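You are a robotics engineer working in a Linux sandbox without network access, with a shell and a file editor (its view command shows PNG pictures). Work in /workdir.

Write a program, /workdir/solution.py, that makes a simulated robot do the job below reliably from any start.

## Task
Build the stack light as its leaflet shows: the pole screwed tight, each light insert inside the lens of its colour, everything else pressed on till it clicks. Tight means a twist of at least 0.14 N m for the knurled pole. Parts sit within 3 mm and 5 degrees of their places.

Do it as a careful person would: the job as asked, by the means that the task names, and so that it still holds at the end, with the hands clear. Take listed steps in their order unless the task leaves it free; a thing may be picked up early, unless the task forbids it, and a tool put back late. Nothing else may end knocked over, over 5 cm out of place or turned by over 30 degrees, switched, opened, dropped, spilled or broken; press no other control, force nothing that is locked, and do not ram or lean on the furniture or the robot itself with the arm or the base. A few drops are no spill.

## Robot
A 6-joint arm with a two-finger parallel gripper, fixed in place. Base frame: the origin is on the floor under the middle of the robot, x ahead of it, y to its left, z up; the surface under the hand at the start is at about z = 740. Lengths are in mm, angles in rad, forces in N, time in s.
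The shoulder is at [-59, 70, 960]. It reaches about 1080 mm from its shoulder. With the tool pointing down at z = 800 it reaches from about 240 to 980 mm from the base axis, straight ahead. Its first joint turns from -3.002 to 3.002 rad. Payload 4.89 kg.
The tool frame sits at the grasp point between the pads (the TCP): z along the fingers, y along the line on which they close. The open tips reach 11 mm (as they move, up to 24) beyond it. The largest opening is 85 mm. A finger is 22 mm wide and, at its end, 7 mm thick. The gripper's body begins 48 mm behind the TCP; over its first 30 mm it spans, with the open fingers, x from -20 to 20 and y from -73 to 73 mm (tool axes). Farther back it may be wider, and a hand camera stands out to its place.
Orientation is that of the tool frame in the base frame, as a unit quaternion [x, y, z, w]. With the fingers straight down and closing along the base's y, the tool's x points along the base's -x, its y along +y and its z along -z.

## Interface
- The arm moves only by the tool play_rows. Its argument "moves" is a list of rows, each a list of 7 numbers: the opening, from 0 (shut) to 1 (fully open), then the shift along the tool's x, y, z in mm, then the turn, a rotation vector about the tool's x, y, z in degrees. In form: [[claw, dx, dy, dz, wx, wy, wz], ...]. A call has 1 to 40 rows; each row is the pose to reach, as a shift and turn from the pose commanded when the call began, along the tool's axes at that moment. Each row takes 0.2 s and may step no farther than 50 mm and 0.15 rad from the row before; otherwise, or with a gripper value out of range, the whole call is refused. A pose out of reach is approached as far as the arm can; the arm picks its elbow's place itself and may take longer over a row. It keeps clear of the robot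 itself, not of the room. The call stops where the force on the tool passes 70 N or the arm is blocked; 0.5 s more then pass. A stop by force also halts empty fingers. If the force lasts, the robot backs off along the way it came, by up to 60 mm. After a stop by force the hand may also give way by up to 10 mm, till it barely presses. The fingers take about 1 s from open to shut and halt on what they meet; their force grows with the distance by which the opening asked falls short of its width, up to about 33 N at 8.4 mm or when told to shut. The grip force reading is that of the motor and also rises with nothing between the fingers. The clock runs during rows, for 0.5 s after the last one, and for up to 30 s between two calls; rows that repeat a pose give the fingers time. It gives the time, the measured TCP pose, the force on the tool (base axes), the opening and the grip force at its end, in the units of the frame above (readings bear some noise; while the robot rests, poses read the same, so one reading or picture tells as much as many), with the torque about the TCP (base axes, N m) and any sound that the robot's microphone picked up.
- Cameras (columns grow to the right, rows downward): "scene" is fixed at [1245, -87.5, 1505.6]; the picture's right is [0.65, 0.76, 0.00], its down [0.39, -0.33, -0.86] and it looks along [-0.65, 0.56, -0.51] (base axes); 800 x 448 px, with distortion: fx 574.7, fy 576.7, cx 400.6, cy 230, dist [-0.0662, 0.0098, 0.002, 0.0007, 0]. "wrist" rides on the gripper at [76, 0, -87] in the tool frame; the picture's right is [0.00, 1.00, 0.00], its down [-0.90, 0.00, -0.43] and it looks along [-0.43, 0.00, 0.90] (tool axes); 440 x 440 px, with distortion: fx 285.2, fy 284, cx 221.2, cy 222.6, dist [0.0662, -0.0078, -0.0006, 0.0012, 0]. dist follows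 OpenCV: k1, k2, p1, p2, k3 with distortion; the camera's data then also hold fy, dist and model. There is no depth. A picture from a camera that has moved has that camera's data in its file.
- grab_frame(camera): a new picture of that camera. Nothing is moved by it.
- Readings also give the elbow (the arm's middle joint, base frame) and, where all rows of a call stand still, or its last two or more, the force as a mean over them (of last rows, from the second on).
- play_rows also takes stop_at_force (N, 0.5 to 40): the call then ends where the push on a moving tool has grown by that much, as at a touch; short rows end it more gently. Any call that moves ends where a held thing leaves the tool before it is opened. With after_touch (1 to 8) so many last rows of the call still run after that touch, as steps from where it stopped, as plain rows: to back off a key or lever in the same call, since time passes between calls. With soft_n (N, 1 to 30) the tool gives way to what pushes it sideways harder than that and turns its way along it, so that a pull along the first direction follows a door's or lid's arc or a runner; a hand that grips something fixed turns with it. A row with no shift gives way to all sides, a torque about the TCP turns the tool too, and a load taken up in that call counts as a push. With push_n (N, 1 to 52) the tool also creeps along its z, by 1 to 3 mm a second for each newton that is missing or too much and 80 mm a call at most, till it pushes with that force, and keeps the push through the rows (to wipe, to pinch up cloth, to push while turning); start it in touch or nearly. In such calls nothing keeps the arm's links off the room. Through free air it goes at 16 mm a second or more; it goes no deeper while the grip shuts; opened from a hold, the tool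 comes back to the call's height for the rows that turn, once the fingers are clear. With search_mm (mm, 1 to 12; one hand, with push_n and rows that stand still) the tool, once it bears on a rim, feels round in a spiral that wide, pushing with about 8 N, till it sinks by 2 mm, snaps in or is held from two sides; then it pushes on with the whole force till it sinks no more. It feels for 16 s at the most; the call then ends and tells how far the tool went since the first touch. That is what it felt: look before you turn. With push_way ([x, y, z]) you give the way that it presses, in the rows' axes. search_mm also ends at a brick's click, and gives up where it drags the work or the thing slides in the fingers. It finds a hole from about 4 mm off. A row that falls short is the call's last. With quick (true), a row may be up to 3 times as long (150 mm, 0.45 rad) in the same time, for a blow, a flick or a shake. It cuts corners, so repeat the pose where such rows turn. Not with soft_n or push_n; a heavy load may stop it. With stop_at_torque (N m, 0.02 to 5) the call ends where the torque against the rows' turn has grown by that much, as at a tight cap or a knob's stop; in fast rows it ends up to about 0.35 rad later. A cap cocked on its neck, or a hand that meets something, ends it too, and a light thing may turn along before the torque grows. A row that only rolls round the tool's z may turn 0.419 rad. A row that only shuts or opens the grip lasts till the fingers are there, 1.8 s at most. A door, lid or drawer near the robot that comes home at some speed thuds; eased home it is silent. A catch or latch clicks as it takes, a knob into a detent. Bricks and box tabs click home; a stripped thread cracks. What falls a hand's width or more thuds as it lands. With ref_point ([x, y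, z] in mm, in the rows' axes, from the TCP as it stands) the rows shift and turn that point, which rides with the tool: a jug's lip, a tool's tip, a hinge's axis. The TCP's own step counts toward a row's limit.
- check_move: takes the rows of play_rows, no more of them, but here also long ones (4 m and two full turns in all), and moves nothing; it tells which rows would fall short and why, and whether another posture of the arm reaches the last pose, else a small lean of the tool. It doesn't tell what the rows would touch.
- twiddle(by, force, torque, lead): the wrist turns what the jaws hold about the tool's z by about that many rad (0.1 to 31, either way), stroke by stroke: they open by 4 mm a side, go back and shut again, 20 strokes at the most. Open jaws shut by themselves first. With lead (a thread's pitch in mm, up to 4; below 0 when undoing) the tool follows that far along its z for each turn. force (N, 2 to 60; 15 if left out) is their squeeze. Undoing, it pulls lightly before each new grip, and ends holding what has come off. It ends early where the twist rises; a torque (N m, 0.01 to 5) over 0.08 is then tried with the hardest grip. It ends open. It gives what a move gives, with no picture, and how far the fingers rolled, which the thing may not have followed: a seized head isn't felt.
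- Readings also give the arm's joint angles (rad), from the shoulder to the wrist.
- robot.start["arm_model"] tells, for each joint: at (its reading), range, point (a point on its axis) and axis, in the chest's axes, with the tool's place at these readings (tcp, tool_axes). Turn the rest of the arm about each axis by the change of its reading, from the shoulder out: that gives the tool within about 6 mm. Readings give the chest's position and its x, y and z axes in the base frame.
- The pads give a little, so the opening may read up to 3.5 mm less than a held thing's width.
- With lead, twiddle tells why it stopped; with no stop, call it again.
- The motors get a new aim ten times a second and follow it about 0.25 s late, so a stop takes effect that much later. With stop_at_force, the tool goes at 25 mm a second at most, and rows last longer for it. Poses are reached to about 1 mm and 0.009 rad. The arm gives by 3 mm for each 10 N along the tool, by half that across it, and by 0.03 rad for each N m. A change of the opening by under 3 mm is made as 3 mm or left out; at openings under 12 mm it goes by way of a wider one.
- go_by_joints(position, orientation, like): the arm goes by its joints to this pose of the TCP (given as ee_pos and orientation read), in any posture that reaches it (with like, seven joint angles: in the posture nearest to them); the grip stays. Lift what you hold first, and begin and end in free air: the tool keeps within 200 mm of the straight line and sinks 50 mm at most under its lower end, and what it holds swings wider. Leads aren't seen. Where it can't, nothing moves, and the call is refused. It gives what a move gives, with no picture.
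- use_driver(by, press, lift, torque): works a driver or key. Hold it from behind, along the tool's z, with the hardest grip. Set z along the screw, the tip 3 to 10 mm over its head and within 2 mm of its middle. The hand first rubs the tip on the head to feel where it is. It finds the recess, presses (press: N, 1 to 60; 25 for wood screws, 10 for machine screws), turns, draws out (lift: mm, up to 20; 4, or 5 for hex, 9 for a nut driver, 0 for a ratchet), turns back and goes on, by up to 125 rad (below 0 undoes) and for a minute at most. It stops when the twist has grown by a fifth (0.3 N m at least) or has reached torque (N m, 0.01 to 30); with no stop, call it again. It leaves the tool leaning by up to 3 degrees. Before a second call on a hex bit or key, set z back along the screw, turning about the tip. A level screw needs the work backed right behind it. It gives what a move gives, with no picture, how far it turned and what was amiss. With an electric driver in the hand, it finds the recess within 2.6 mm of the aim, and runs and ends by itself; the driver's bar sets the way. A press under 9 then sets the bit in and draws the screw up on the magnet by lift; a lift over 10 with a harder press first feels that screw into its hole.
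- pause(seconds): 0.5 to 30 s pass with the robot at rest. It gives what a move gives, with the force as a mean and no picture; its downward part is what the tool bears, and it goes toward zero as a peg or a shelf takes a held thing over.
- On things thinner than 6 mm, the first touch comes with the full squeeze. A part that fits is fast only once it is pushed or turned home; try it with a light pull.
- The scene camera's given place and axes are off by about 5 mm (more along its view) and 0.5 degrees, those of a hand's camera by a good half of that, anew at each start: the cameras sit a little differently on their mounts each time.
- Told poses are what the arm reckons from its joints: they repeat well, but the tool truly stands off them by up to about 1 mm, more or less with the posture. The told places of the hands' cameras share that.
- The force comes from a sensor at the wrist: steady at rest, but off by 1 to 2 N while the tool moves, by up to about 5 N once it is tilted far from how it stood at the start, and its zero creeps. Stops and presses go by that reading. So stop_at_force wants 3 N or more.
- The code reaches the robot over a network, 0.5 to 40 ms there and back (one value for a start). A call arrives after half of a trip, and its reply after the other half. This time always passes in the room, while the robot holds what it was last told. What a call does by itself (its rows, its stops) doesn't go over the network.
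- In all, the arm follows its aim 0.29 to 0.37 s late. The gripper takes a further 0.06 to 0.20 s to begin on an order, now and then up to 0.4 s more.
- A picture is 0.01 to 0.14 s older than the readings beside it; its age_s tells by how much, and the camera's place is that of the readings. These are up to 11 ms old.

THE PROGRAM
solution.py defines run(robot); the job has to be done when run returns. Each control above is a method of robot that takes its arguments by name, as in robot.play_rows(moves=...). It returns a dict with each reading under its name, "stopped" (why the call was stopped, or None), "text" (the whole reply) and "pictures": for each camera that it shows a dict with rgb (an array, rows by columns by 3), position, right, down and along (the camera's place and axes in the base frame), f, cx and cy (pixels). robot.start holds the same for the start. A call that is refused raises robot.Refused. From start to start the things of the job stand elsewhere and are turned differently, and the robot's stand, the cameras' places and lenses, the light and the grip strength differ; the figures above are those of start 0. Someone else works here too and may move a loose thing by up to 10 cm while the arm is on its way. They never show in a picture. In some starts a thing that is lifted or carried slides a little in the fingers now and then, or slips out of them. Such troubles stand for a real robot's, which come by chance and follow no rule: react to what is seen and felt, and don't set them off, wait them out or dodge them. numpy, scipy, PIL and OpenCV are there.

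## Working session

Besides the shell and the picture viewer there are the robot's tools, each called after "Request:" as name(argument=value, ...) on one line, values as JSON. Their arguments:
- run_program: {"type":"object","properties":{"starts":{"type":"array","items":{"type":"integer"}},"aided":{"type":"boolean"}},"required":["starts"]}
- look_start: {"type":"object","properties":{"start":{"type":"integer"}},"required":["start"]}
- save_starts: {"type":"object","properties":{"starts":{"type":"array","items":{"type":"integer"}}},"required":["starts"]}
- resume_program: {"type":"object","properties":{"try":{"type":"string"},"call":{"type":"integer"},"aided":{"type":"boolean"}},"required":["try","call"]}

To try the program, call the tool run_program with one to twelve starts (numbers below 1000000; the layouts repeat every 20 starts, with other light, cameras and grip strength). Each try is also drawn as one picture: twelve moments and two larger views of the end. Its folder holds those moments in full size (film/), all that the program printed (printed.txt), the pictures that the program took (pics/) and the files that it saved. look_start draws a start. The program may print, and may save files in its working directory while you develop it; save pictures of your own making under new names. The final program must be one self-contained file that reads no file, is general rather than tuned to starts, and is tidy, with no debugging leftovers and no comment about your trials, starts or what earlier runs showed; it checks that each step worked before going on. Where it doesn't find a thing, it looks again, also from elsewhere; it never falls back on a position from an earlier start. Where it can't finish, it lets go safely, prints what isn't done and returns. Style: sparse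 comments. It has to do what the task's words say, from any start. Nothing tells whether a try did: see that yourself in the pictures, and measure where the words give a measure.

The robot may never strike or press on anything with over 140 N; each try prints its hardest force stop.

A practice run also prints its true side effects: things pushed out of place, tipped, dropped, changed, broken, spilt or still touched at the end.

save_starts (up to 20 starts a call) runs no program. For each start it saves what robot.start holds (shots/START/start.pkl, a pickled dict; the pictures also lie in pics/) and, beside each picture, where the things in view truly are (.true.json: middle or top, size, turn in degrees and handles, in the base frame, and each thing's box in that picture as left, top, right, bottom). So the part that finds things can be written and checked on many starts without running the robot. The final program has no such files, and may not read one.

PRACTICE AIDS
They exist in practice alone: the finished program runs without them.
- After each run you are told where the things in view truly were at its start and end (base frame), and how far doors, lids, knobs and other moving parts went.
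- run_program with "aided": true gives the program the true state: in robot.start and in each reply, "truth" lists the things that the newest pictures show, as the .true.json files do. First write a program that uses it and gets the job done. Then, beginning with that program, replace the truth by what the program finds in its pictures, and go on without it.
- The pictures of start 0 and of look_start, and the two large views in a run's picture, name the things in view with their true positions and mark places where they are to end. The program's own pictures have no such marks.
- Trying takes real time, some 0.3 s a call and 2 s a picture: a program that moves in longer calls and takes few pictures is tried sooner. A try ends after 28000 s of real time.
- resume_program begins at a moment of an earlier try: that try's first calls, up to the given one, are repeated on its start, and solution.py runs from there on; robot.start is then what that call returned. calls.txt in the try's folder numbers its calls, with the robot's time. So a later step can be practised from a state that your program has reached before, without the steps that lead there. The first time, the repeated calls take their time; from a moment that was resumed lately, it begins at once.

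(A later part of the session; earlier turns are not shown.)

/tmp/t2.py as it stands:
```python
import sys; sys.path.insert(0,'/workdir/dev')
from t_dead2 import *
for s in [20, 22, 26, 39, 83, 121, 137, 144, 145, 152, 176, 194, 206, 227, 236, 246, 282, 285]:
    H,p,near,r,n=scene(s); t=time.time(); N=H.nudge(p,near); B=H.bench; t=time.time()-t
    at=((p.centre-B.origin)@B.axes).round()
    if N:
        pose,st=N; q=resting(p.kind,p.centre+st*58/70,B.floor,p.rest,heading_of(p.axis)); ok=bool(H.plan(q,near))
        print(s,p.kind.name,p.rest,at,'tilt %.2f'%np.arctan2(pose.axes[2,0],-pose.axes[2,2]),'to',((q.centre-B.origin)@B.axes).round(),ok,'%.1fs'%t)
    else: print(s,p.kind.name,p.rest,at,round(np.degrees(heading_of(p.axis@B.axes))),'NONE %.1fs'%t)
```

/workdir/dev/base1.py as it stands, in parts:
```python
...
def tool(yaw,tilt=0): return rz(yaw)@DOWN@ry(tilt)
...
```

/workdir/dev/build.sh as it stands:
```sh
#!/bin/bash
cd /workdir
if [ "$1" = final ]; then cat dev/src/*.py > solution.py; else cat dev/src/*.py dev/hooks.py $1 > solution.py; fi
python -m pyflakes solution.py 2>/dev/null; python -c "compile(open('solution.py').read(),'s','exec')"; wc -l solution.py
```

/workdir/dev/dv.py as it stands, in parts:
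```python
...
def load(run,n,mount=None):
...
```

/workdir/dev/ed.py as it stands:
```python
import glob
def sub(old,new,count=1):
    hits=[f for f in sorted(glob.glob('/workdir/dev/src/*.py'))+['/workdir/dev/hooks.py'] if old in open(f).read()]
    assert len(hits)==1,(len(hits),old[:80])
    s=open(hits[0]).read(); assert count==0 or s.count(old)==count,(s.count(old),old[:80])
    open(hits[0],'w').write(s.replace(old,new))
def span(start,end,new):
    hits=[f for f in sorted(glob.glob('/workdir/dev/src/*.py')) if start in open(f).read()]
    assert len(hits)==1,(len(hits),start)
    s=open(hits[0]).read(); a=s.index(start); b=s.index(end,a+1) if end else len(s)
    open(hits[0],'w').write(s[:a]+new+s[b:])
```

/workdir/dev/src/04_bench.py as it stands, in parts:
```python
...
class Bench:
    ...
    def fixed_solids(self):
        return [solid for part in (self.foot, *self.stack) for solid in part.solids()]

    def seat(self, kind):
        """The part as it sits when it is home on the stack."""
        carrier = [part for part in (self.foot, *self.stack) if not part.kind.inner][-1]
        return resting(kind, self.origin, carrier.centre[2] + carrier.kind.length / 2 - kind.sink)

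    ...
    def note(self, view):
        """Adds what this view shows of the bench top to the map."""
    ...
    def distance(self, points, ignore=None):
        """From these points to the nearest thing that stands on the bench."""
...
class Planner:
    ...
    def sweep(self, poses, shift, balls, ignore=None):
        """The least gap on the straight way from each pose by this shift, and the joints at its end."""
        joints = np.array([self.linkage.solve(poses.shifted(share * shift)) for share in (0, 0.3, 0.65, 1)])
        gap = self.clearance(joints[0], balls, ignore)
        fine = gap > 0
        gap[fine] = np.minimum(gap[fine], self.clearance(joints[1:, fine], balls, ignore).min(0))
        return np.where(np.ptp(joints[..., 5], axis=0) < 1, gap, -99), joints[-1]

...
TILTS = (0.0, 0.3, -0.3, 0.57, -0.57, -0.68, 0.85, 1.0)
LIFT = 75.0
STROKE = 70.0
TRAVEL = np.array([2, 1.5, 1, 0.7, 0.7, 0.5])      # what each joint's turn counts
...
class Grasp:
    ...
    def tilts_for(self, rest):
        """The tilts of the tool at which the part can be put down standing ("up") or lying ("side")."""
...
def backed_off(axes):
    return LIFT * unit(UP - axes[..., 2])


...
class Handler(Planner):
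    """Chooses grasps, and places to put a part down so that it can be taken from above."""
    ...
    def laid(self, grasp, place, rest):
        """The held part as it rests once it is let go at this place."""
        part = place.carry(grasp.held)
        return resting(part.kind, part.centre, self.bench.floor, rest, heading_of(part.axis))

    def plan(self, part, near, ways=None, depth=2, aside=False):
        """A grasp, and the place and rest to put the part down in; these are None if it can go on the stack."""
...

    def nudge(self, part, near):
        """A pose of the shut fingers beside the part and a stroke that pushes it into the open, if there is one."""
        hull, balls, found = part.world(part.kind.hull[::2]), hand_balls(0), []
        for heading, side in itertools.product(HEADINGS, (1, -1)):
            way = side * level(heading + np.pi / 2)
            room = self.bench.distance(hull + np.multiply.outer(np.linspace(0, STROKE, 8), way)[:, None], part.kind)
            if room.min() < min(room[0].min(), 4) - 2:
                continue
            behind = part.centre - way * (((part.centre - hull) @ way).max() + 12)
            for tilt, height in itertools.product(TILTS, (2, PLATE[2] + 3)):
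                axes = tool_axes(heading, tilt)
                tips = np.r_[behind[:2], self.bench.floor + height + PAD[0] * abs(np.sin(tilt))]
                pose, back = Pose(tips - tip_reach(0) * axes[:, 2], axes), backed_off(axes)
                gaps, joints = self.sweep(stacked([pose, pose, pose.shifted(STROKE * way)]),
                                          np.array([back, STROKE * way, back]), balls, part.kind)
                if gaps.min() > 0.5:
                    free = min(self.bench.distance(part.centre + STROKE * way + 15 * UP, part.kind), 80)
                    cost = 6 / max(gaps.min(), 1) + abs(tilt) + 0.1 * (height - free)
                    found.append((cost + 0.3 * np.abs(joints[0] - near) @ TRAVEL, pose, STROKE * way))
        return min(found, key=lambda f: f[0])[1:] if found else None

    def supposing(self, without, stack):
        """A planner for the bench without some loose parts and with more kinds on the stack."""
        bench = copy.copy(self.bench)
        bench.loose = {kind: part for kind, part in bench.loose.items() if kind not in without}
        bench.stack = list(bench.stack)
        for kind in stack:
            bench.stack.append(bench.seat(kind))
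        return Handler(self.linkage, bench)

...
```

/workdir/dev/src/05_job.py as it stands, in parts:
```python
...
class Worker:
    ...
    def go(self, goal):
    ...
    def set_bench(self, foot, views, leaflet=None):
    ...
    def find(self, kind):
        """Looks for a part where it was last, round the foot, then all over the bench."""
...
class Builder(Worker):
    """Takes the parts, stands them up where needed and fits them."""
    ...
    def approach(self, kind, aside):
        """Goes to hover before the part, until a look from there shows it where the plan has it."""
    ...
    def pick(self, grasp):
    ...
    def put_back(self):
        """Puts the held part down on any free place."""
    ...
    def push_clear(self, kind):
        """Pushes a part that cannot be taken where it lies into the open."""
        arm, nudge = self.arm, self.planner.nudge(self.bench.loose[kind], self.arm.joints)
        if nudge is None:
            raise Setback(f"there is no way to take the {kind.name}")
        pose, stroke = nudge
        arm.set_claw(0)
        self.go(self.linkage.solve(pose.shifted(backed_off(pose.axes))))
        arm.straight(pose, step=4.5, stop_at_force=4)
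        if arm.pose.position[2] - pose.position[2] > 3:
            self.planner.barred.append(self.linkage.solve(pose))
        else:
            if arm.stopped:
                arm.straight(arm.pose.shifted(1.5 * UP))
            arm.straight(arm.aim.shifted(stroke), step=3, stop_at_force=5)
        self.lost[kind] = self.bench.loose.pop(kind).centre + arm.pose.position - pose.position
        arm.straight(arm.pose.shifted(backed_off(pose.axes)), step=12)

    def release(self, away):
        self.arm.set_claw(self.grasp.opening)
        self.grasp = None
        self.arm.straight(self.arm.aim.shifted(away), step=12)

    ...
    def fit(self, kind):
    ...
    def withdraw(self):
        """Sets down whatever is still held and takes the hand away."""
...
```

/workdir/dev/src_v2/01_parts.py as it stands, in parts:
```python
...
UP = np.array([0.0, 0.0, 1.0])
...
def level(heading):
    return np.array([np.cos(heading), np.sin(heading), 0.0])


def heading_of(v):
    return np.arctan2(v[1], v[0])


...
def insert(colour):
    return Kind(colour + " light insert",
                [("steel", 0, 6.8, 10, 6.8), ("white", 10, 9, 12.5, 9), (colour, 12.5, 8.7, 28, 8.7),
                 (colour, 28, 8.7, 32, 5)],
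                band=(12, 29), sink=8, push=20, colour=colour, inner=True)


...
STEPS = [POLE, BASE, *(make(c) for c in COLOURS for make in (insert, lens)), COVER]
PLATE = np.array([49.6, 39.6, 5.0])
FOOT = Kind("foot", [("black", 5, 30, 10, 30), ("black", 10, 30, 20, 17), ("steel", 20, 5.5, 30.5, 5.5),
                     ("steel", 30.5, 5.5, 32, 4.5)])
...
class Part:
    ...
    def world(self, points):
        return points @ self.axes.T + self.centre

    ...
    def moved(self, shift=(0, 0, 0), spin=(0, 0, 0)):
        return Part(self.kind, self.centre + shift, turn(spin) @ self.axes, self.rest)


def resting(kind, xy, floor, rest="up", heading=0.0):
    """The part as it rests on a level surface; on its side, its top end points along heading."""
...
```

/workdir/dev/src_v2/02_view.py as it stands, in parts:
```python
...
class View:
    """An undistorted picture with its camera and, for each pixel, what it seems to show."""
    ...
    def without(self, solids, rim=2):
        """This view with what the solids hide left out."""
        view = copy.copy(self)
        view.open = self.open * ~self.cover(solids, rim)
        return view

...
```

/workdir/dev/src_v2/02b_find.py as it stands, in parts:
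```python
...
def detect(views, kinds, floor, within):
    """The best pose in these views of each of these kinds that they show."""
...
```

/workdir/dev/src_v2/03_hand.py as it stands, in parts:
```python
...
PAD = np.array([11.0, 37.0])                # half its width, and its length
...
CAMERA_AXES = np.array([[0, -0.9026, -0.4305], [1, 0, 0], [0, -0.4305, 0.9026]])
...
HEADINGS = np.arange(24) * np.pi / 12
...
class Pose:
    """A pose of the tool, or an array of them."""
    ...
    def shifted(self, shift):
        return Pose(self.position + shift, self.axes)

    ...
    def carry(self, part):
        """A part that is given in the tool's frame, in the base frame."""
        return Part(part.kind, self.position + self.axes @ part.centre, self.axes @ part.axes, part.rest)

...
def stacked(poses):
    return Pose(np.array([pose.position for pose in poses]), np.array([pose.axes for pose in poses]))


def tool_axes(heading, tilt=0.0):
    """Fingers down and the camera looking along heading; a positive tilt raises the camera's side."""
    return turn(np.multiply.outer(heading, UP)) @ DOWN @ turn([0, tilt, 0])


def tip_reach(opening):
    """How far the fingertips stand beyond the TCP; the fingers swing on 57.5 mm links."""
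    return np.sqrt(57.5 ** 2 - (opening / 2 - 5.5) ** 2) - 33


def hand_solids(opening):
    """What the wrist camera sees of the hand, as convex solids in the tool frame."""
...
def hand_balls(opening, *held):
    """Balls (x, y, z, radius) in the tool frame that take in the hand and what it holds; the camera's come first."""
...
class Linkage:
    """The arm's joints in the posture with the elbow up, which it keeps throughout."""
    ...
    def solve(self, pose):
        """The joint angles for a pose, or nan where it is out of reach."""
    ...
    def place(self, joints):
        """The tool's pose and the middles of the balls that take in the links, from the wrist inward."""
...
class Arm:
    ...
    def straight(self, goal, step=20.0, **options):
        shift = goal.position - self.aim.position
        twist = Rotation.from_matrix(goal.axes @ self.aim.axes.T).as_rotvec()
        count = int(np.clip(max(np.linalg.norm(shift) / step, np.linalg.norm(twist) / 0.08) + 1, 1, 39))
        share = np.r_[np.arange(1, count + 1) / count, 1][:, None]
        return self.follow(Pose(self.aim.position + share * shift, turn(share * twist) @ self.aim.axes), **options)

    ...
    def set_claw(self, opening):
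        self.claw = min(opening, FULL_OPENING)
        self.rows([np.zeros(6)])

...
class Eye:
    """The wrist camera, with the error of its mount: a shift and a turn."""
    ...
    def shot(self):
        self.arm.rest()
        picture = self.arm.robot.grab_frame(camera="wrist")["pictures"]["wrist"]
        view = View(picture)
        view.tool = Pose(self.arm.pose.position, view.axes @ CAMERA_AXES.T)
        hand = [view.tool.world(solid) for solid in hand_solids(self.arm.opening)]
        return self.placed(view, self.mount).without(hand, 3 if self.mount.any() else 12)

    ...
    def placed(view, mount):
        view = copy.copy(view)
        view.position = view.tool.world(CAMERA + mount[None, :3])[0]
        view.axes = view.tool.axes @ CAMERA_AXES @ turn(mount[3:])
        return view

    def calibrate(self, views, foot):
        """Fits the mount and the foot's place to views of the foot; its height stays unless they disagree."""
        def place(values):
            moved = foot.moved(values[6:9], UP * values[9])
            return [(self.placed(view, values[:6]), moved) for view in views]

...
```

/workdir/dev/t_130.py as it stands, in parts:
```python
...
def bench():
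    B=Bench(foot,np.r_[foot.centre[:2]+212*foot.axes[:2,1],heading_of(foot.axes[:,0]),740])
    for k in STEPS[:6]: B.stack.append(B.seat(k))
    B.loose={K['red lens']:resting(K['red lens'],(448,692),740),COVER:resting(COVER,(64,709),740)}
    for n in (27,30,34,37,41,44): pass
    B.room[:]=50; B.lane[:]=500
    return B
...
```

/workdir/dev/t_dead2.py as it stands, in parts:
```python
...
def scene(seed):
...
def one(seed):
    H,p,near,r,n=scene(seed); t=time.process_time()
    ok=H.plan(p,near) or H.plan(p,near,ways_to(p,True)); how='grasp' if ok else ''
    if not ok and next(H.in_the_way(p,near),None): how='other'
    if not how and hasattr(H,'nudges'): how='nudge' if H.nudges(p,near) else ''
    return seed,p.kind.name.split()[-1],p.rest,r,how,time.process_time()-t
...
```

```bash
cd /workdir; cat > /tmp/t3.py <<'E'
import sys; sys.path.insert(0,'/workdir/dev')
from t_dead2 import *
for s in [20, 22, 26, 39, 152, 176, 194, 206, 227]:
    H,part,near,r,n=scene(s); B=H.bench; self=H
    hull, balls = part.world(part.kind.hull[::2]), hand_balls(0); res=[]; ways=[]
    for heading, side in itertools.product(HEADINGS, (1, -1)):
        way = side * level(heading + np.pi / 2)
        room = B.distance(hull + np.multiply.outer(np.linspace(0, STROKE, 8), way)[:, None], part.kind)
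        if room.min() < min(room[0].min(), 4) - 2: continue
        ways.append(round(np.degrees(heading_of(way@B.axes))))
        behind = part.centre - way * (((part.centre - hull) @ way).max() + 12)
        for tilt, height in itertools.product(TILTS, (2, PLATE[2] + 3)):
            axes = tool_axes(heading, tilt)
            tips = np.r_[behind[:2], B.floor + height + PAD[0] * abs(np.sin(tilt))]
            pose, back = Pose(tips - tip_reach(0) * axes[:, 2], axes), backed_off(axes)
            j=H.linkage.solve(pose)
            if np.isnan(j).any(): continue
            _,links=H.linkage.place(j); C=np.r_[pose.world(balls[:,:3]),links]; R=np.r_[balls[:,3],Linkage.LINK_RADII+5]
            g=B.distance(C,part.kind)-R; k=g.argmin()
            res.append((round(g[k],1),ways[-1],round(np.degrees(heading_of(level(heading)@B.axes))),tilt,height,k,R[k],((C[k]-B.origin)@B.axes).round()))
    print(s,part.kind.name,((part.centre-B.origin)@B.axes).round(),'foot',B.origin.round(),'ways',sorted(set(ways)))
    for x in sorted(res,key=lambda x:-x[0])[:5:2]: print('    ',*x)
E
python /tmp/t3.py
```

```text
20 top cover [44. 50.  9.] foot [419. 725. 740.] ways [-75, -60, -45, -30, -15, 0, 15, 30, 45, 60, 75, 90, 105, 120, 135, 150, 165, 180]
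     4.4 105 -165 -0.3 8.0 3 22.0 [ 47.  15. 140.]
     -0.2 75 165 -0.68 8.0 11 5.0 [32. 14. 23.]
     -2.7 75 165 -0.68 2 14 5.0 [42. 11.  8.]
22 red light insert [37. 27. 15.] foot [419. 625. 740.] ways [-60, -45, -30, -15, 0, 15, 30, 45, 60, 75, 90, 105, 120, 135, 150]
     8.5 150 -120 -0.3 8.0 30 5.0 [57. 10. 17.]
     4.7 120 -150 -0.57 8.0 33 5.0 [55. 12. 14.]
     3.9 150 -120 -0.3 2 30 5.0 [57. 10. 11.]
26 red lens [43. 22. 29.] foot [470. 675. 740.] ways [-45, -30, -15, 0, 15, 30, 45, 60, 75, 90, 105, 120, 135]
     11.6 135 45 0.3 2 0 22.0 [ 46. -34. 144.]
     9.6 120 -150 -0.3 8.0 30 5.0 [ 59. -15.  17.]
     5.4 120 -150 -0.3 2 30 5.0 [ 59. -15.  11.]
39 top cover [42. 60.  9.] foot [370. 725. 740.] ways [-180, -30, -15, 0, 15, 30, 45, 60, 75, 90, 105, 120, 135, 150, 165]
     7.2 120 -150 -0.3 8.0 30 5.0 [54. 30. 17.]
     3.4 75 -15 0.85 8.0 11 5.0 [42. 27. 14.]
     3.2 90 -180 -0.57 8.0 33 5.0 [50. 28. 14.]
152 red light insert [48. 17. 12.] foot [419. 725. 740.] ways [-105, -90, -75, -60, -45, -30, -15, 0, 15, 30, 45, 60, 75, 90, 105, 135]
     6.8 -105 165 -0.3 8.0 11 5.0 [50. 43. 17.]
     4.5 -90 180 -0.3 8.0 14 5.0 [55. 41. 14.]
     3.4 75 -15 0.85 8.0 11 5.0 [49. -8. 14.]
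176 green light insert [41. 10. 22.] foot [419. 725. 740.] ways [-90, -75, -60, -45, -30, -15, 0, 15, 30, 45, 60, 75, 90, 105, 120]
     4.7 120 30 0.3 8.0 11 5.0 [56. -2. 14.]
     3.2 90 0 0.57 8.0 11 5.0 [49. -8. 14.]
     3.1 105 -165 -0.3 8.0 33 5.0 [52. -5. 14.]
194 top cover [-26.  96.   8.] foot [470. 675. 740.] ways [-165, -150, -135, -30, -15, 180]
     8.8 -15 75 -0.3 8.0 62 57.0 [-79.  33. 251.]
     8.0 -30 60 -0.57 8.0 11 5.0 [-58. 118.  21.]
     7.3 -15 75 -0.3 2 62 57.0 [-79.  33. 245.]
206 orange light insert [47. 39.  9.] foot [470. 675. 740.] ways [-90, -75, -60, -45, -30, -15, 45, 60, 75, 90, 105, 120, 135, 150, 165, 180]
     11.6 -90 0 0.3 2 40 13.0 [70. 52. 44.]
     6.6 -75 15 0.0 8.0 2 20.0 [ -7.  49. 152.]
     5.3 -75 -165 0.0 2 3 22.0 [ -2.  50. 123.]
227 green lens [24. 65. 23.] foot [370. 625. 740.] ways [-180, 45, 60, 165]
     -3.2 45 135 0.85 8.0 14 5.0 [-9. 31. 24.]
     -4.4 45 -45 -0.68 8.0 30 5.0 [-8. 30. 23.]
     -5.0 -180 90 0.3 8.0 46 19.0 [87. 80. 60.]
```

```bash
cd /workdir; python - <<'E'
import sys; sys.path.insert(0,'dev')
from ed import *
span('''    def nudge(self, part, near):''','''    def supposing(''','''    def nudge(self, part, near):
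        """A pose of the shut fingers beside the part and a stroke that pushes it into the open, if there is one."""
        hull, balls, found = part.world(part.kind.hull[::2]), hand_balls(0), []
        axes = np.concatenate([tool_axes(HEADINGS, tilt) for tilt in TILTS])
        lean = np.abs(axes[:, 2, 0])
        low = Pose(np.outer(self.bench.floor + PAD[0] * lean, UP) - tip_reach(0) * axes[..., 2], axes)
        for way, gap, height in itertools.product(map(level, HEADINGS), (12, 20), (2, PLATE[2] + 3)):
            stroke = STROKE * way
            room = self.bench.distance(hull + np.linspace(0, stroke, 8)[:, None], part.kind)
            if room.min() > min(room[0].min(), 4) - 2:
                behind = part.centre - way * (((part.centre - hull) @ way).max() + gap)
                poses = low.shifted(np.r_[behind[:2], height])
                gaps, joints = self.sweep(poses, backed_off(axes), balls)
                for k in np.flatnonzero(gaps > 0.5):
                    ends = stacked([poses[k], poses[k].shifted(stroke)])
                    least = self.sweep(ends, np.array([stroke, backed_off(axes[k])]), balls, part.kind)[0].min()
                    free = min(self.bench.distance(part.centre + stroke + 15 * UP, part.kind), 80)
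                    cost = (6 / max(least, 1) + lean[k] + 4 * abs(axes[k, :, 2] @ way) + 0.1 * (gap + height - free)
                            + 0.3 * np.abs(joints[k] - near) @ TRAVEL)
                    found += [(cost, poses[k], stroke)] * (least > 0.5)
        return min(found, key=lambda f: f[0])[1:] if found else None

''')
sub("found += [(cost, poses[k], stroke)] * (least > 0.5)","if least > 0.5:\n                        found.append((cost, poses[k], stroke))")
E
python /tmp/t2.py
```

```text
20 top cover up [44. 50.  9.] tilt -0.57 to [ 29. 106.   9.] False 1.9s
22 red light insert side [37. 27. 15.] tilt -0.57 to [ 8. 77.  9.] True 1.7s
26 red lens side [43. 22. 29.] tilt -0.57 to [15. 72. 23.] False 2.0s
39 top cover up [42. 60.  9.] tilt -0.57 to [ 13. 110.   9.] True 2.7s
83 red light insert side [50. -3. 12.] tilt 1.00 to [91. 38.  9.] True 1.4s
121 green light insert side [27. 47.  9.] tilt 0.30 to [85. 46.  9.] True 2.0s
137 orange light insert side [-51.   8.  12.] tilt 0.57 to [-80. -42.   9.] True 3.0s
144 green light insert up [ -4. -39.  22.] tilt -0.68 to [ 54. -39.  16.] True 1.4s
145 orange light insert side [10. 50. 12.] tilt -0.57 to [-30.  92.   9.] True 2.0s
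152 red light insert side [48. 17. 12.] tilt -0.68 to [63. 73.  9.] True 1.3s
176 green light insert up [41. 10. 22.] tilt 0.57 to [41. 68. 16.] True 0.9s
194 top cover up [-26.  96.   8.] tilt 0.85 to [30. 81.  8.] False 0.5s
206 orange light insert side [47. 39.  9.] tilt -0.30 to [ 62. -17.   9.] True 1.8s
227 green lens side [24. 65. 23.] -18 NONE 0.2s
236 orange light insert side [55.  8. 12.] tilt -0.57 to [84. 59.  9.] True 0.8s
246 red light insert side [ 38. -40.  12.] tilt -0.57 to [ 96. -41.   9.] True 2.1s
282 red light insert side [ 15. -42.  12.] tilt -0.57 to [ 73. -42.   9.] True 0.8s
285 red light insert side [45. 21. 15.] tilt -0.57 to [45. 79.  9.] True 1.2s
```

```bash
cd /workdir; python - <<'E'
import sys; sys.path.insert(0,'dev')
from ed import *
span('''    def nudge(self, part, near):''','''    def supposing(''','''    def poses_behind(self, part, way, near):
        """Costs and clear poses from which the shut fingers can push the part this way."""
        axes, balls = np.concatenate([tool_axes(HEADINGS, tilt) for tilt in TILTS]), hand_balls(0)
        lean, back, stroke = np.abs(axes[:, 2, 0]), backed_off(axes), STROKE * way
        low = Pose(np.outer(self.bench.floor + PAD[0] * lean, UP) - tip_reach(0) * axes[..., 2], axes)
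        rear = ((part.centre - part.world(part.kind.hull)) @ way).max()
        for offset, height in itertools.product((12, 20), (2, PLATE[2] + 3)):
            poses = low.shifted(np.r_[(part.centre - (rear + offset) * way)[:2], height])
            gaps, joints = self.sweep(poses, back, balls)
            for k in np.flatnonzero(gaps > 0.5):
                ends = stacked([poses[k], poses[k].shifted(stroke)])
                gap = self.sweep(ends, np.array([stroke, back[k]]), balls, part.kind)[0].min()
                if gap > 0.5:
                    yield (6 / max(gap, 1) + lean[k] + 4 * abs(axes[k, :, 2] @ way) + 0.1 * (offset + height)
                           + 0.3 * np.abs(joints[k] - near) @ TRAVEL), poses[k]

    def nudge(self, part, near):
        """The best pose and stroke for pushing the part into the open, if there is any."""
        bench, kind, found = self.bench, part.kind, []
        for way in map(level, HEADINGS):
            room = bench.distance(part.world(kind.hull) + np.linspace(0, STROKE * way, 8)[:, None], kind)
            starts = list(self.poses_behind(part, way, near)) if room.min() > min(room[0].min(), 4) - 2 else []
            if starts:
                cost, pose = min(starts, key=lambda start: start[0])
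                there = resting(kind, part.centre + 0.8 * STROKE * way, bench.floor, part.rest, heading_of(part.axis))
                cost += 20 * (not self.plan(there, near)) - 0.1 * min(bench.distance(there.centre + 15 * UP, kind), 80)
                found.append((cost, pose, STROKE * way))
        return min(found, key=lambda f: f[0])[1:] if found else None

''')
span('''        pose, stroke = nudge
''','''        self.lost[kind] = self.bench.loose.pop(kind).centre + arm''','''        pose, stroke = nudge
        arm.set_claw(0)
        self.go(self.linkage.solve(pose.shifted(backed_off(pose.axes))))
        arm.straight(pose, step=4.5, stop_at_force=4)
        if arm.pose.position[2] - pose.position[2] < 3:
            if arm.stopped:
                arm.straight(arm.pose.shifted(1.5 * UP))
            arm.straight(arm.aim.shifted(stroke), step=3, stop_at_force=5)
        if np.linalg.norm(arm.pose.position - pose.position - stroke) > STROKE / 2:
            self.planner.barred.append(self.linkage.solve(pose))
''')
E
python /tmp/t2.py; sed -n '/def push_clear/,/def release/p' dev/src/05_job.py
```

```text
20 top cover up [44. 50.  9.] tilt -0.57 to [ 44. 108.   9.] True 5.4s
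22 red light insert side [37. 27. 15.] tilt -0.57 to [22. 83.  9.] True 4.0s
26 red lens side [43. 22. 29.] tilt -0.57 to [44. 80. 23.] False 1.4s
39 top cover up [42. 60.  9.] tilt -0.57 to [ 42. 118.   9.] True 8.3s
83 red light insert side [50. -3. 12.] tilt 1.00 to [91. 38.  9.] True 4.1s
121 green light insert side [27. 47.  9.] tilt 0.30 to [85. 46.  9.] True 4.1s
137 orange light insert side [-51.   8.  12.] tilt -0.57 to [-92. -33.   9.] True 4.1s
144 green light insert up [ -4. -39.  22.] tilt -0.68 to [ 54. -39.  16.] True 2.2s
145 orange light insert side [10. 50. 12.] tilt -0.57 to [-30.  92.   9.] True 4.1s
152 red light insert side [48. 17. 12.] tilt -0.68 to [63. 73.  9.] True 2.6s
176 green light insert up [41. 10. 22.] tilt 0.57 to [41. 68. 16.] True 1.0s
194 top cover up [-26.  96.   8.] tilt -0.68 to [-82.  81.   8.] True 1.6s
206 orange light insert side [47. 39.  9.] tilt -0.30 to [ 62. -17.   9.] True 1.8s
227 green lens side [24. 65. 23.] -18 NONE 0.1s
236 orange light insert side [55.  8. 12.] tilt -0.57 to [84. 59.  9.] True 2.5s
246 red light insert side [ 38. -40.  12.] tilt -0.30 to [ 89. -12.   9.] True 4.2s
282 red light insert side [ 15. -42.  12.] tilt -0.57 to [ 73. -42.   9.] True 1.9s
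285 red light insert side [45. 21. 15.] tilt -0.57 to [45. 79.  9.] True 1.4s
    def push_clear(self, kind):
        """Pushes a part that cannot be taken where it lies into the open."""
        arm, nudge = self.arm, self.planner.nudge(self.bench.loose[kind], self.arm.joints)
        if nudge is None:
            raise Setback(f"there is no way to take the {kind.name}")
        pose, stroke = nudge
        arm.set_claw(0)
        self.go(self.linkage.solve(pose.shifted(backed_off(pose.axes))))
        arm.straight(pose, step=4.5, stop_at_force=4)
        if arm.pose.position[2] - pose.position[2] < 3:
            if arm.stopped:
                arm.straight(arm.pose.shifted(1.5 * UP))
            arm.straight(arm.aim.shifted(stroke), step=3, stop_at_force=5)
        if np.linalg.norm(arm.pose.position - pose.position - stroke) > STROKE / 2:
            self.planner.barred.append(self.linkage.solve(pose))
        self.lost[kind] = self.bench.loose.pop(kind).centre + arm.pose.position - pose.position
        arm.straight(arm.pose.shifted(backed_off(pose.axes)), step=12)

    def release(self, away):
```

```bash
cd /workdir; dev/build.sh; awk 'length>120' dev/src/*.py
```

```text
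1829 solution.py
```

Request:
run_program(starts=[130], aided=true)

```text
start 130: the program ran to its end; ended at 788 s after 390 calls; force stops 0; side effects: none; picture: runs/031_start130/film.png
truly, at the start (base frame, mm): knurled pole middle [456.0, 578.0, 754.0], turned 164.0 degrees; black terminal base middle [209.0, 664.0, 761.0], turned 145.0 degrees; green light insert middle [197.0, 775.0, 749.0], turned 170.0 degrees; green lens middle [262.0, 754.0, 766.0], turned 68.0 degrees; orange light insert middle [406.0, 497.0, 749.0], turned 143.0 degrees; orange lens middle [436.0, 824.0, 766.0], turned 174.0 degrees; red light insert middle [494.0, 749.0, 749.0], turned 5.0 degrees; red lens middle [448.0, 692.0, 766.0], turned 151.0 degrees; black top cover middle [64.0, 709.0, 748.0], turned 164.0 degrees
truly, at the end (base frame, mm): knurled pole middle [320.0, 675.0, 788.0], turned -161.0 degrees; black terminal base middle [320.0, 675.0, 825.0], turned 145.0 degrees; green lens middle [320.0, 675.0, 862.0], turned 74.0 degrees; orange lens middle [320.0, 675.0, 904.0], turned 173.0 degrees; red lens middle [320.0, 675.0, 947.0], turned 151.0 degrees; black top cover middle [320.0, 675.0, 971.0], turned 149.0 degrees
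Trying again: the green lens slipped out of the fingers.
calls 390 shots 47 time 787.6 cpu 35
```

```bash
cd /workdir; cat > dev/x_res130.py <<'E'

import json
def _run(robot):
    b=Builder(robot); d='/workdir/runs/030_start130'
    now=b.eye.shot(); told=np.array(robot.r.grab_frame(camera='wrist')['pictures']['wrist']['position'])
    off=told-now.tool.world(np.array([[76,0,-87.]]))[0]
    def wview(n):
        j=json.load(open(f'{d}/pics/{n:03d}_wrist.json')); j['rgb']=cv2.imread(f'{d}/pics/{n:03d}_wrist.png')[...,::-1].copy()
        v=View(j); ax=v.axes@CAMERA_AXES.T; v.tool=Pose(v.position-off-ax@np.array([76,0,-87.]),ax)
        return Eye.placed(v,np.zeros(6)).without([v.tool.world(q) for q in hand_solids(85)],12)
    vs=[wview(n) for n in (5,8,12,15,19,23)]
    foot=b.eye.calibrate(vs,detect(vs[:1],[FOOT],740,lambda p:True)[FOOT]); print(off,foot.centre)
    vs=[Eye.placed(v,b.eye.mount) for v in vs+[wview(n) for n in (27,30,34,37,41,44)]]
    b.set_bench(foot,vs)
    b.bench.loose.update(detect([v.without(b.bench.fixed_solids()) for v in vs[6:]],STEPS,b.bench.floor,b.bench.within))
    for v in vs: b.bench.note(v)
    for k in STEPS[:6]: b.bench.stack.append(b.bench.seat(k))
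    for k in STEPS[:7]: b.bench.loose.pop(k,None)
    b.lost[STEPS[6]]=np.r_[b.arm.pose.position[:2],b.bench.floor]
    for kind in STEPS[6:]: b.fit(kind)
    b.withdraw()
E
dev/build.sh dev/x_res130.py
```

```text
1850 solution.py
```

Request:
resume_program(try="030_start130", call=362, aided=true)

```text
start 130: the program ran to its end; ended at 1059 s after 166 calls; force stops 0; side effects: none; picture: runs/032_start130/film.png
truly, at the start (base frame, mm): knurled pole middle [456.0, 578.0, 754.0], turned 164.0 degrees; black terminal base middle [209.0, 664.0, 761.0], turned 145.0 degrees; green light insert middle [197.0, 775.0, 749.0], turned 170.0 degrees; green lens middle [262.0, 754.0, 766.0], turned 68.0 degrees; orange light insert middle [406.0, 497.0, 749.0], turned 143.0 degrees; orange lens middle [436.0, 824.0, 766.0], turned 174.0 degrees; red light insert middle [494.0, 749.0, 749.0], turned 5.0 degrees; red lens middle [448.0, 692.0, 766.0], turned 151.0 degrees; black top cover middle [64.0, 709.0, 748.0], turned 164.0 degrees
truly, at the end (base frame, mm): knurled pole middle [320.0, 675.0, 788.0], turned -168.0 degrees; black terminal base middle [320.0, 675.0, 825.0], turned 130.0 degrees; green lens middle [320.0, 675.0, 862.0], turned 68.0 degrees; orange lens middle [320.0, 675.0, 904.0], turned 126.0 degrees; red lens middle [320.0, 675.0, 946.0], turned 151.0 degrees; black top cover middle [320.0, 675.0, 971.0], turned 150.0 degrees
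[-0.9  0.6 -0.7] [320.3 674.7 756. ]
calls 165 shots 21 time 1058.7 cpu 25
```

```bash
cd /workdir; grep -v "^   #.*shot" runs/032_start130/log.txt | cut -c1-200 | head -70
```

```text
fit red light insert
handle red light insert False
approach red light insert False
find red light insert
   #3 rows5  t 762.9 p [205.2 704.9 976.5] F [0.4 0.4 0.1] M [-0.06, 0.04, -0.01] w 10.0 0.2  
look red light insert
  = look   [0.2s]
   #6 rows20  t 768.8 p [209.2 703.5 990.3] F [ 0.2  1.  -0.2] M [-0.13, -0.01, -0.06] w 10.0 0.0  
   #7 rows8  t 771.1 p [211.  702.6 996.7] F [ 0.   1.  -0.1] M [-0.14, -0.02, -0.06] w 10.0 0.0  
look red light insert
  = look   [0.5s]
   #10 rows20  t 777.3 p [119.1 669.6 964.4] F [ 0.8  1.3 -0.3] M [-0.15, 0.1, -0.09] w 10.0 0.1  
   #11 rows4  t 778.8 p [105.3 661.6 959.8] F [ 0.6  1.6 -0.2] M [-0.17, 0.07, -0.11] w 10.0 0.0  
look red light insert
  = look <top cover up [ 63.7 708.8 748.5] h0 err [-0.3 -0.2  0.5] tilt 0>  [0.1s]
   #14 rows6  t 781.8 p [233.6 651.6 960.6] F [ 0.4  0.6 -0.1] M [-0.08, 0.03, -0.05] w 10.0 0.1  
look red light insert
  = look   [0.2s]
   #17 rows4  t 784.6 p [ 233.6  651.3 1030.1] F [ 0.4  0.8 -0.2] M [-0.09, 0.04, -0.04] w 10.0 0.1  
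   #18 rows21  t 789.4 p [429.9 645.7 965.1] F [ 0.  -0.8  0.2] M [0.07, -0.03, -0.04] w 10.0 0.2  
   #19 rows3  t 790.7 p [451.  640.2 959.8] F [-0.4 -1.3  0.2] M [0.13, -0.08, -0.06] w 10.0 0.0  
look red light insert
  = look <red lens up [447.2 692.6 766. ] h0 err [-0.8  0.6  0. ] tilt 0> <red light insert side [356.8 704.9 755. ] h-106 err [-1.2 -0.1  0. ] tilt 90>  [0.4s]
  = find   [1.6s]
find red light insert
   #22 rows6  t 794.4 p [389.6 705.5 991.2] F [0.4 0.  0.1] M [0.01, 0.04, 0.0] w 10.0 0.1  
look red light insert
  = look <red lens up [447.3 692.4 766. ] h0 err [-0.7  0.4  0. ] tilt 0> <red light insert side [357.  704.3 755. ] h-104 err [-1.  -0.7  0. ] tilt 90>  [0.2s]
  = find   [0.2s]
  = approach   [2.7s]
push_clear red light insert
   #25 rows1  t 799.8 p [389.7 705.4 991.1] F [ 0.4 -0.   0.1] M [0.01, 0.02, -0.01] w 0.0 22.7  
   #26 rows7  t 801.9 p [398.6 677.  846.6] F [ 0.  -1.4  0.6] M [0.12, -0.05, -0.07] w 0.0 22.4  
   #27 rows18 {'stop_at_force': 4} t 806.1 p [377.4 676.8 773.9] F [ 0.  -1.5  1. ] M [0.14, -0.09, -0.09] w 0.0 22.2  
      miss [-0.1 -0.  -0.4] [ 0.  -0.   0.1]
   #28 rows25 {'stop_at_force': 5} t 808.0 p [374.7 689.1 774.7] F [-0.2 -1.6  0.9] M [0.14, -0.11, -0.1] w 0.0 22.4 stopped in row 7: the force on the tool changed by as much as was aske {'stopped in
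      miss [ 15.4 -55.3   0.6] [ 0.  -0.   0.1]
   #29 rows8  t 810.2 p [395.1 688.5 846. ] F [-0.1 -1.6  0.4] M [0.13, -0.06, -0.11] w 0.0 22.3  
  = push_clear   [2.4s]
  = handle   [5.2s]
handle red light insert False
take_off red light insert
   #30 rows1  t 812.2 p [395.1 688.5 845.9] F [-0.1 -1.5  0.4] M [0.13, -0.07, -0.11] w 80.3 0.0  
   #31 rows4  t 813.7 p [395.1 688.4 899.6] F [ 0.1 -1.2  0.3] M [0.09, -0.03, -0.09] w 80.3 0.0  
   #32 rows7  t 815.8 p [ 320.2  674.3 1033.2] F [ 0.4  0.4 -0.1] M [-0.05, 0.05, -0.02] w 80.3 0.0  
   #33 rows18 {'stop_at_force': 4} t 820.0 p [320.6 675.1 958.9] F [0.1 0.  0.5] M [-0.02, -0.01, -0.01] w 80.3 0.1  
      miss [0.3 0.4 0.5] [0.2 0.1 0.1]
   #34 rows1  t 821.9 p [320.6 675.1 959. ] F [0.2 0.1 0.4] M [-0.02, 0.01, -0.01] w 10.4 0.1  
   #35 rows14  t 825.4 p [ 320.3  674.6 1033.9] F [ 0.6  0.1 -0.3] M [-0.02, 0.06, -0.02] w 10.4 0.0  
  = take_off   [0.1s]
approach red light insert False
find red light insert
   #36 rows5  t 827.0 p [385.8 725.  991. ] F [0.2 0.  0.1] M [-0.02, 0.0, -0.01] w 10.4 0.0  
look red light insert
  = look <red lens up [447.5 692.4 766. ] h0 err [-0.5  0.4  0. ] tilt 0> <red light insert side [354.9 710.6 755. ] h-108 err [-0.1 -0.4  0. ] tilt 90>  [0.6s]
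  = find   [0.6s]
find red light insert
   #39 rows3  t 830.4 p [386.8 719.  991. ] F [0.3 0.  0.1] M [-0.01, 0.02, -0.02] w 10.4 0.1  
look red light insert
  = look <red lens up [447.6 692.3 766. ] h0 err [-0.4  0.3  0. ] tilt 0> <red light insert side [354.9 710.5 755. ] h-108 err [-0.1 -0.5  0. ] tilt 90>  [0.3s]
  = find   [0.3s]
  = approach   [1.9s]
push_clear red light insert
   #42 rows1  t 835.0 p [386.8 719.  990.9] F [0.4 0.3 0. ] M [-0.05, 0.03, -0.02] w 0.0 21.0  
   #43 rows8  t 837.3 p [401.7 683.3 844.1] F [-0.2 -1.8  0.7] M [0.14, -0.1, -0.13] w 0.0 20.5  
   #44 rows18 {'stop_at_force': 4} t 841.6 p [377.1 683.5 774.3] F [ 0.  -1.9  1. ] M [0.16, -0.11, -0.13] w 0.0 21.3  
      miss [-0.3  0.1  0.5] [-0.1 -0.2 -0.2]
   #45 rows25 {'stop_at_force': 5} t 847.2 p [359.2 750.6 773.9] F [-0.1 -2.   0.7] M [0.18, -0.1, -0.15] w 0.0 21.0  
      miss [ 0.1 -0.4 -0.1] [-0.  -0.1 -0.1]
   #46 rows8  t 849.5 p [383.9 750.9 844.4] F [-0.4 -1.7  0.2] M [0.13, -0.07, -0.14] w 0.0 20.7  
```

```bash
cd /workdir; python - <<'E'
import sys; sys.path.insert(0,'dev')
from ed import *
span('''        self.lost[kind] = self.bench.loose.pop(kind).centre + arm''','''    def release(self''','''        self.bench.loose[kind] = self.bench.loose[kind].moved((arm.pose.position - pose.position) * [1, 1, 0])
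        arm.straight(arm.pose.shifted(backed_off(pose.axes)), step=12)
        self.find(kind)

''')
E
cat > dev/x_near.py <<'E'

# practice only: push each part right up to the foot before it is fitted, and refuse the first grasp plan there
import random
_R=random.Random(); _fit=Builder.fit; _choose=Builder.choose; _NO=[0]
def _ch(s,kind,aside):
    if _NO[0]: _NO[0]-=1; return None
    return _choose(s,kind,aside)
def _ft(s,kind):
    B=s.bench; _R.seed(int(abs(B.origin[0]*1000))+len(B.stack))
    try:
        plan=s.approach(kind,True)
        if plan:
            grasp=plan[0]; s.pick(grasp); opts=[]
            for rest in ('side','up'):
                for tilt in grasp.tilts_for(rest):
                    for _ in range(150):
                        r=_R.uniform(36,52)+kind.radius; c=resting(kind,B.origin+r*level(_R.uniform(0,7)),B.floor+7,rest).centre
                        ax=tool_axes(_R.uniform(0,7),tilt); P=Pose(c-ax@grasp.held.centre,ax)
                        if B.distance(P.carry(grasp.held).world(kind.hull)).min()<0.2: continue
                        g,_=s.planner.sweep(stacked([P,P]),np.array([LIFT*UP,backed_off(ax)]),hand_balls(grasp.width+6))
                        g2,_=s.planner.sweep(stacked([P]),backed_off(ax),hand_balls(grasp.width,grasp.held)[:-3])
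                        if min(g.min(),g2.min())>1: opts.append((r,P,rest))
            if opts:
                r,P,rest=min(opts,key=lambda o:o[0]); s.go(s.linkage.solve(P.shifted(backed_off(P.axes))))
                s.arm.straight(P,step=4,stop_at_force=4); B.loose[kind]=s.planner.laid(s.grasp,s.arm.pose,rest)
                s.grasp=replace(s.grasp,opening=s.grasp.width+6); s.release(backed_off(P.axes))
                print('LAID',kind.name,rest,((B.loose[kind].centre-B.origin)@B.axes).round()); s.find(kind); _NO[0]=2
            else: s.put_back()
    except Setback as e:
        print('inject:',e)
        if s.grasp: s.put_back()
    return _fit(s,kind)
Builder.fit=_ft; Builder.choose=_ch
Handler.in_the_way=lambda s,p,n:iter(())
E
dev/build.sh dev/x_near.py
```

```text
1864 solution.py
```

Request:
run_program(starts=[85,86,87,88], aided=true)

```text
start 85: the program ran to its end; ended at 1518 s after 713 calls; force stops 0; side effects: none; picture: runs/033_start85/film.png
truly, at the start (base frame, mm): knurled pole middle [674.0, 701.0, 754.0], turned 87.0 degrees; black terminal base middle [370.0, 689.0, 761.0], turned -59.0 degrees; green light insert middle [302.0, 547.0, 749.0], turned -131.0 degrees; green lens middle [515.0, 532.0, 766.0], turned 118.0 degrees; orange light insert middle [436.0, 614.0, 749.0], turned 57.0 degrees; orange lens middle [238.0, 595.0, 766.0], turned 103.0 degrees; red light insert middle [80.0, 740.0, 749.0], turned -12.0 degrees; red lens middle [342.0, 477.0, 766.0], turned -16.0 degrees; black top cover middle [190.0, 695.0, 748.0], turned 170.0 degrees; brass cup holder middle [-50.0, 515.0, 763.0], turned -90.0 degrees; brass cup holder middle [-110.0, 515.0, 763.0], turned -90.0 degrees; brass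 cup holder middle [-50.0, 570.0, 763.0], turned -90.0 degrees; brass cup holder middle [-110.0, 570.0, 763.0], turned -90.0 degrees; black thumb nut middle [12.0, 545.0, 747.0], turned -90.0 degrees; red suction cup middle [-40.0, 625.0, 755.0], turned -90.0 degrees; red suction cup middle [-105.0, 625.0, 755.0], turned -90.0 degrees
truly, at the end (base frame, mm): knurled pole middle [370.0, 575.0, 788.0], turned -159.0 degrees; black terminal base middle [370.0, 575.0, 825.0], turned -105.0 degrees; green lens middle [370.0, 575.0, 862.0], turned -118.0 degrees; orange lens middle [370.0, 575.0, 904.0], turned -22.0 degrees; red lens middle [370.0, 575.0, 947.0], turned -26.0 degrees; black top cover middle [370.0, 575.0, 971.0], turned -2.0 degrees
LAID knurled pole side [-24.  52.  14.]
LAID terminal base up [ 40. -44.  21.]
LAID green light insert side [-45.  20.   9.]
LAID green lens up [-58.   9.  26.]
Trying again: the green lens has shifted in the fingers.
LAID orange light insert side [ 51. -11.   9.]
LAID orange lens up [-55. -36.  26.]
LAID red light insert up [-44.  12.  16.]
LAID red lens up [ 2. 68. 26.]
LAID top cover up [66. 27.  8.]
calls 713 shots 89 time 1518.2 cpu 161

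start 86: the program ran to its end; ended at 217 s after 128 calls; force stops 0; side effects: none; picture: runs/033_start86/film.png
truly, at the start (base frame, mm): knurled pole middle [580.0, 718.0, 754.0], turned 162.0 degrees; black terminal base middle [230.0, 537.0, 761.0], turned -106.0 degrees; green light insert middle [222.0, 731.0, 749.0], turned -24.0 degrees; green lens middle [433.0, 760.0, 766.0], turned -16.0 degrees; orange light insert middle [605.0, 618.0, 749.0], turned 149.0 degrees; orange lens middle [172.0, 620.0, 766.0], turned -45.0 degrees; red light insert middle [297.0, 529.0, 749.0], turned 103.0 degrees; red lens middle [465.0, 630.0, 766.0], turned 180.0 degrees; black top cover middle [92.0, 653.0, 748.0], turned -132.0 degrees
truly, at the end (base frame, mm): knurled pole middle [347.0, 807.0, 754.0], turned -27.0 degrees; black terminal base middle [230.0, 537.0, 761.0], turned -106.0 degrees; green light insert middle [222.0, 731.0, 749.0], turned -24.0 degrees; green lens middle [433.0, 760.0, 766.0], turned -16.0 degrees; orange light insert middle [605.0, 618.0, 749.0], turned 149.0 degrees; orange lens middle [172.0, 620.0, 766.0], turned -45.0 degrees; red light insert middle [297.0, 529.0, 749.0], turned 103.0 degrees; red lens middle [465.0, 630.0, 766.0], turned 180.0 degrees; black top cover middle [92.0, 653.0, 748.0], turned -132.0 degrees; stack light leaflet middle [287.0, 924.0, 873.0], turned 2.0 degrees; black thumb nut middle [-38.0, 595.0, 747.0], turned -90.0 degrees
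LAID knurled pole side [15. 54. 14.]
Stopped: the knurled pole was not found. Not fitted: knurled pole, terminal base, green light insert, green lens, orange light insert, orange lens, red light insert, red lens, top cover.
calls 128 shots 38 time 217.0 cpu 43

start 87: the program ran to its end; ended at 1210 s after 597 calls; force stops 0; side effects: none; picture: runs/033_start87/film.png
truly, at the start (base frame, mm): knurled pole middle [171.0, 758.0, 754.0], turned -22.0 degrees; black terminal base middle [336.0, 859.0, 761.0], turned -57.0 degrees; green light insert middle [82.0, 787.0, 749.0], turned -57.0 degrees; green lens middle [622.0, 693.0, 766.0], turned -68.0 degrees; orange light insert middle [636.0, 853.0, 749.0], turned -39.0 degrees; orange lens middle [254.0, 814.0, 766.0], turned 174.0 degrees; red light insert middle [4.0, 650.0, 749.0], turned 12.0 degrees; red lens middle [436.0, 811.0, 766.0], turned 61.0 degrees; black top cover middle [149.0, 585.0, 748.0], turned -64.0 degrees
truly, at the end (base frame, mm): knurled pole middle [320.0, 725.0, 788.0], turned 90.0 degrees; black terminal base middle [320.0, 725.0, 825.0], turned 127.0 degrees; green lens middle [320.0, 725.0, 862.0], turned 27.0 degrees; orange lens middle [320.0, 725.0, 904.0], turned 172.0 degrees; red lens middle [320.0, 725.0, 946.0], turned 76.0 degrees; black top cover middle [320.0, 725.0, 971.0], turned -65.0 degrees
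LAID knurled pole side [-55.   1.  14.]
LAID terminal base up [ 57. -15.  21.]
LAID green light insert side [46. 17.  9.]
LAID green lens up [-8. 59. 26.]
Trying again: there is no way to take the green lens.
Trying again: the green lens has shifted in the fingers.
LAID orange lens up [65.  8. 26.]
LAID red lens up [ 22. -62.  26.]
calls 597 shots 77 time 1210.1 cpu 99

start 88: the program ran to its end; ended at 1442 s after 676 calls; force stops 0; side effects: none; picture: runs/033_start88/film.png
truly, at the start (base frame, mm): knurled pole middle [455.0, 552.0, 754.0], turned -30.0 degrees; black terminal base middle [40.0, 787.0, 761.0], turned -111.0 degrees; green light insert middle [359.0, 544.0, 749.0], turned -175.0 degrees; green lens middle [533.0, 800.0, 766.0], turned -86.0 degrees; orange light insert middle [363.0, 788.0, 749.0], turned -57.0 degrees; orange lens middle [461.0, 764.0, 766.0], turned 137.0 degrees; red light insert middle [263.0, 712.0, 749.0], turned 89.0 degrees; red lens middle [287.0, 823.0, 766.0], turned 60.0 degrees; black top cover middle [180.0, 742.0, 748.0], turned -144.0 degrees; brass cup holder middle [-50.0, 670.0, 763.0], turned -90.0 degrees; brass cup holder middle [-50.0, 615.0, 763.0], turned -90.0 degrees; red suction cup middle [-40.0, 725.0, 755.0], turned -90.0 degrees; black thumb nut middle [12.0, 645.0, 747.0], turned -90.0 degrees; brass cup holder middle [-110.0, 670.0, 763.0], turned -90.0 degrees; brass cup holder middle [-110.0, 615.0, 763.0], turned -90.0 degrees; red suction cup middle [-105.0, 725.0, 755.0], turned -90.0 degrees
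truly, at the end (base frame, mm): knurled pole middle [370.0, 675.0, 788.0], turned -158.0 degrees; black terminal base middle [370.0, 675.0, 825.0], turned -99.0 degrees; green lens middle [370.0, 675.0, 862.0], turned 107.0 degrees; orange lens middle [370.0, 674.0, 904.0], turned 32.0 degrees; red lens middle [370.0, 674.0, 946.0], turned 11.0 degrees; black top cover middle [370.0, 674.0, 971.0], turned -163.0 degrees
LAID knurled pole up [-36. -39.  28.]
LAID terminal base up [-58.  17.  21.]
LAID green light insert up [ 36. -29.  16.]
LAID green lens up [50. 32. 26.]
Trying again: the orange light insert slipped out of the fingers.
LAID orange lens up [52. 42. 26.]
LAID red light insert up [ 26. -38.  16.]
LAID red lens up [-28. -58.  26.]
Trying again: the red lens slipped out of the fingers.
!! 611 {'the tool went since the first touch': [-0.6, -2.4, 0.2], 'heard': 'pop, pop', 'stopped i
!! 624 {'heard': 'pop'}
inject: the top cover slipped out of the fingers
Trying again: the fingers did not get the top cover.
calls 676 shots 88 time 1441.6 cpu 113
```

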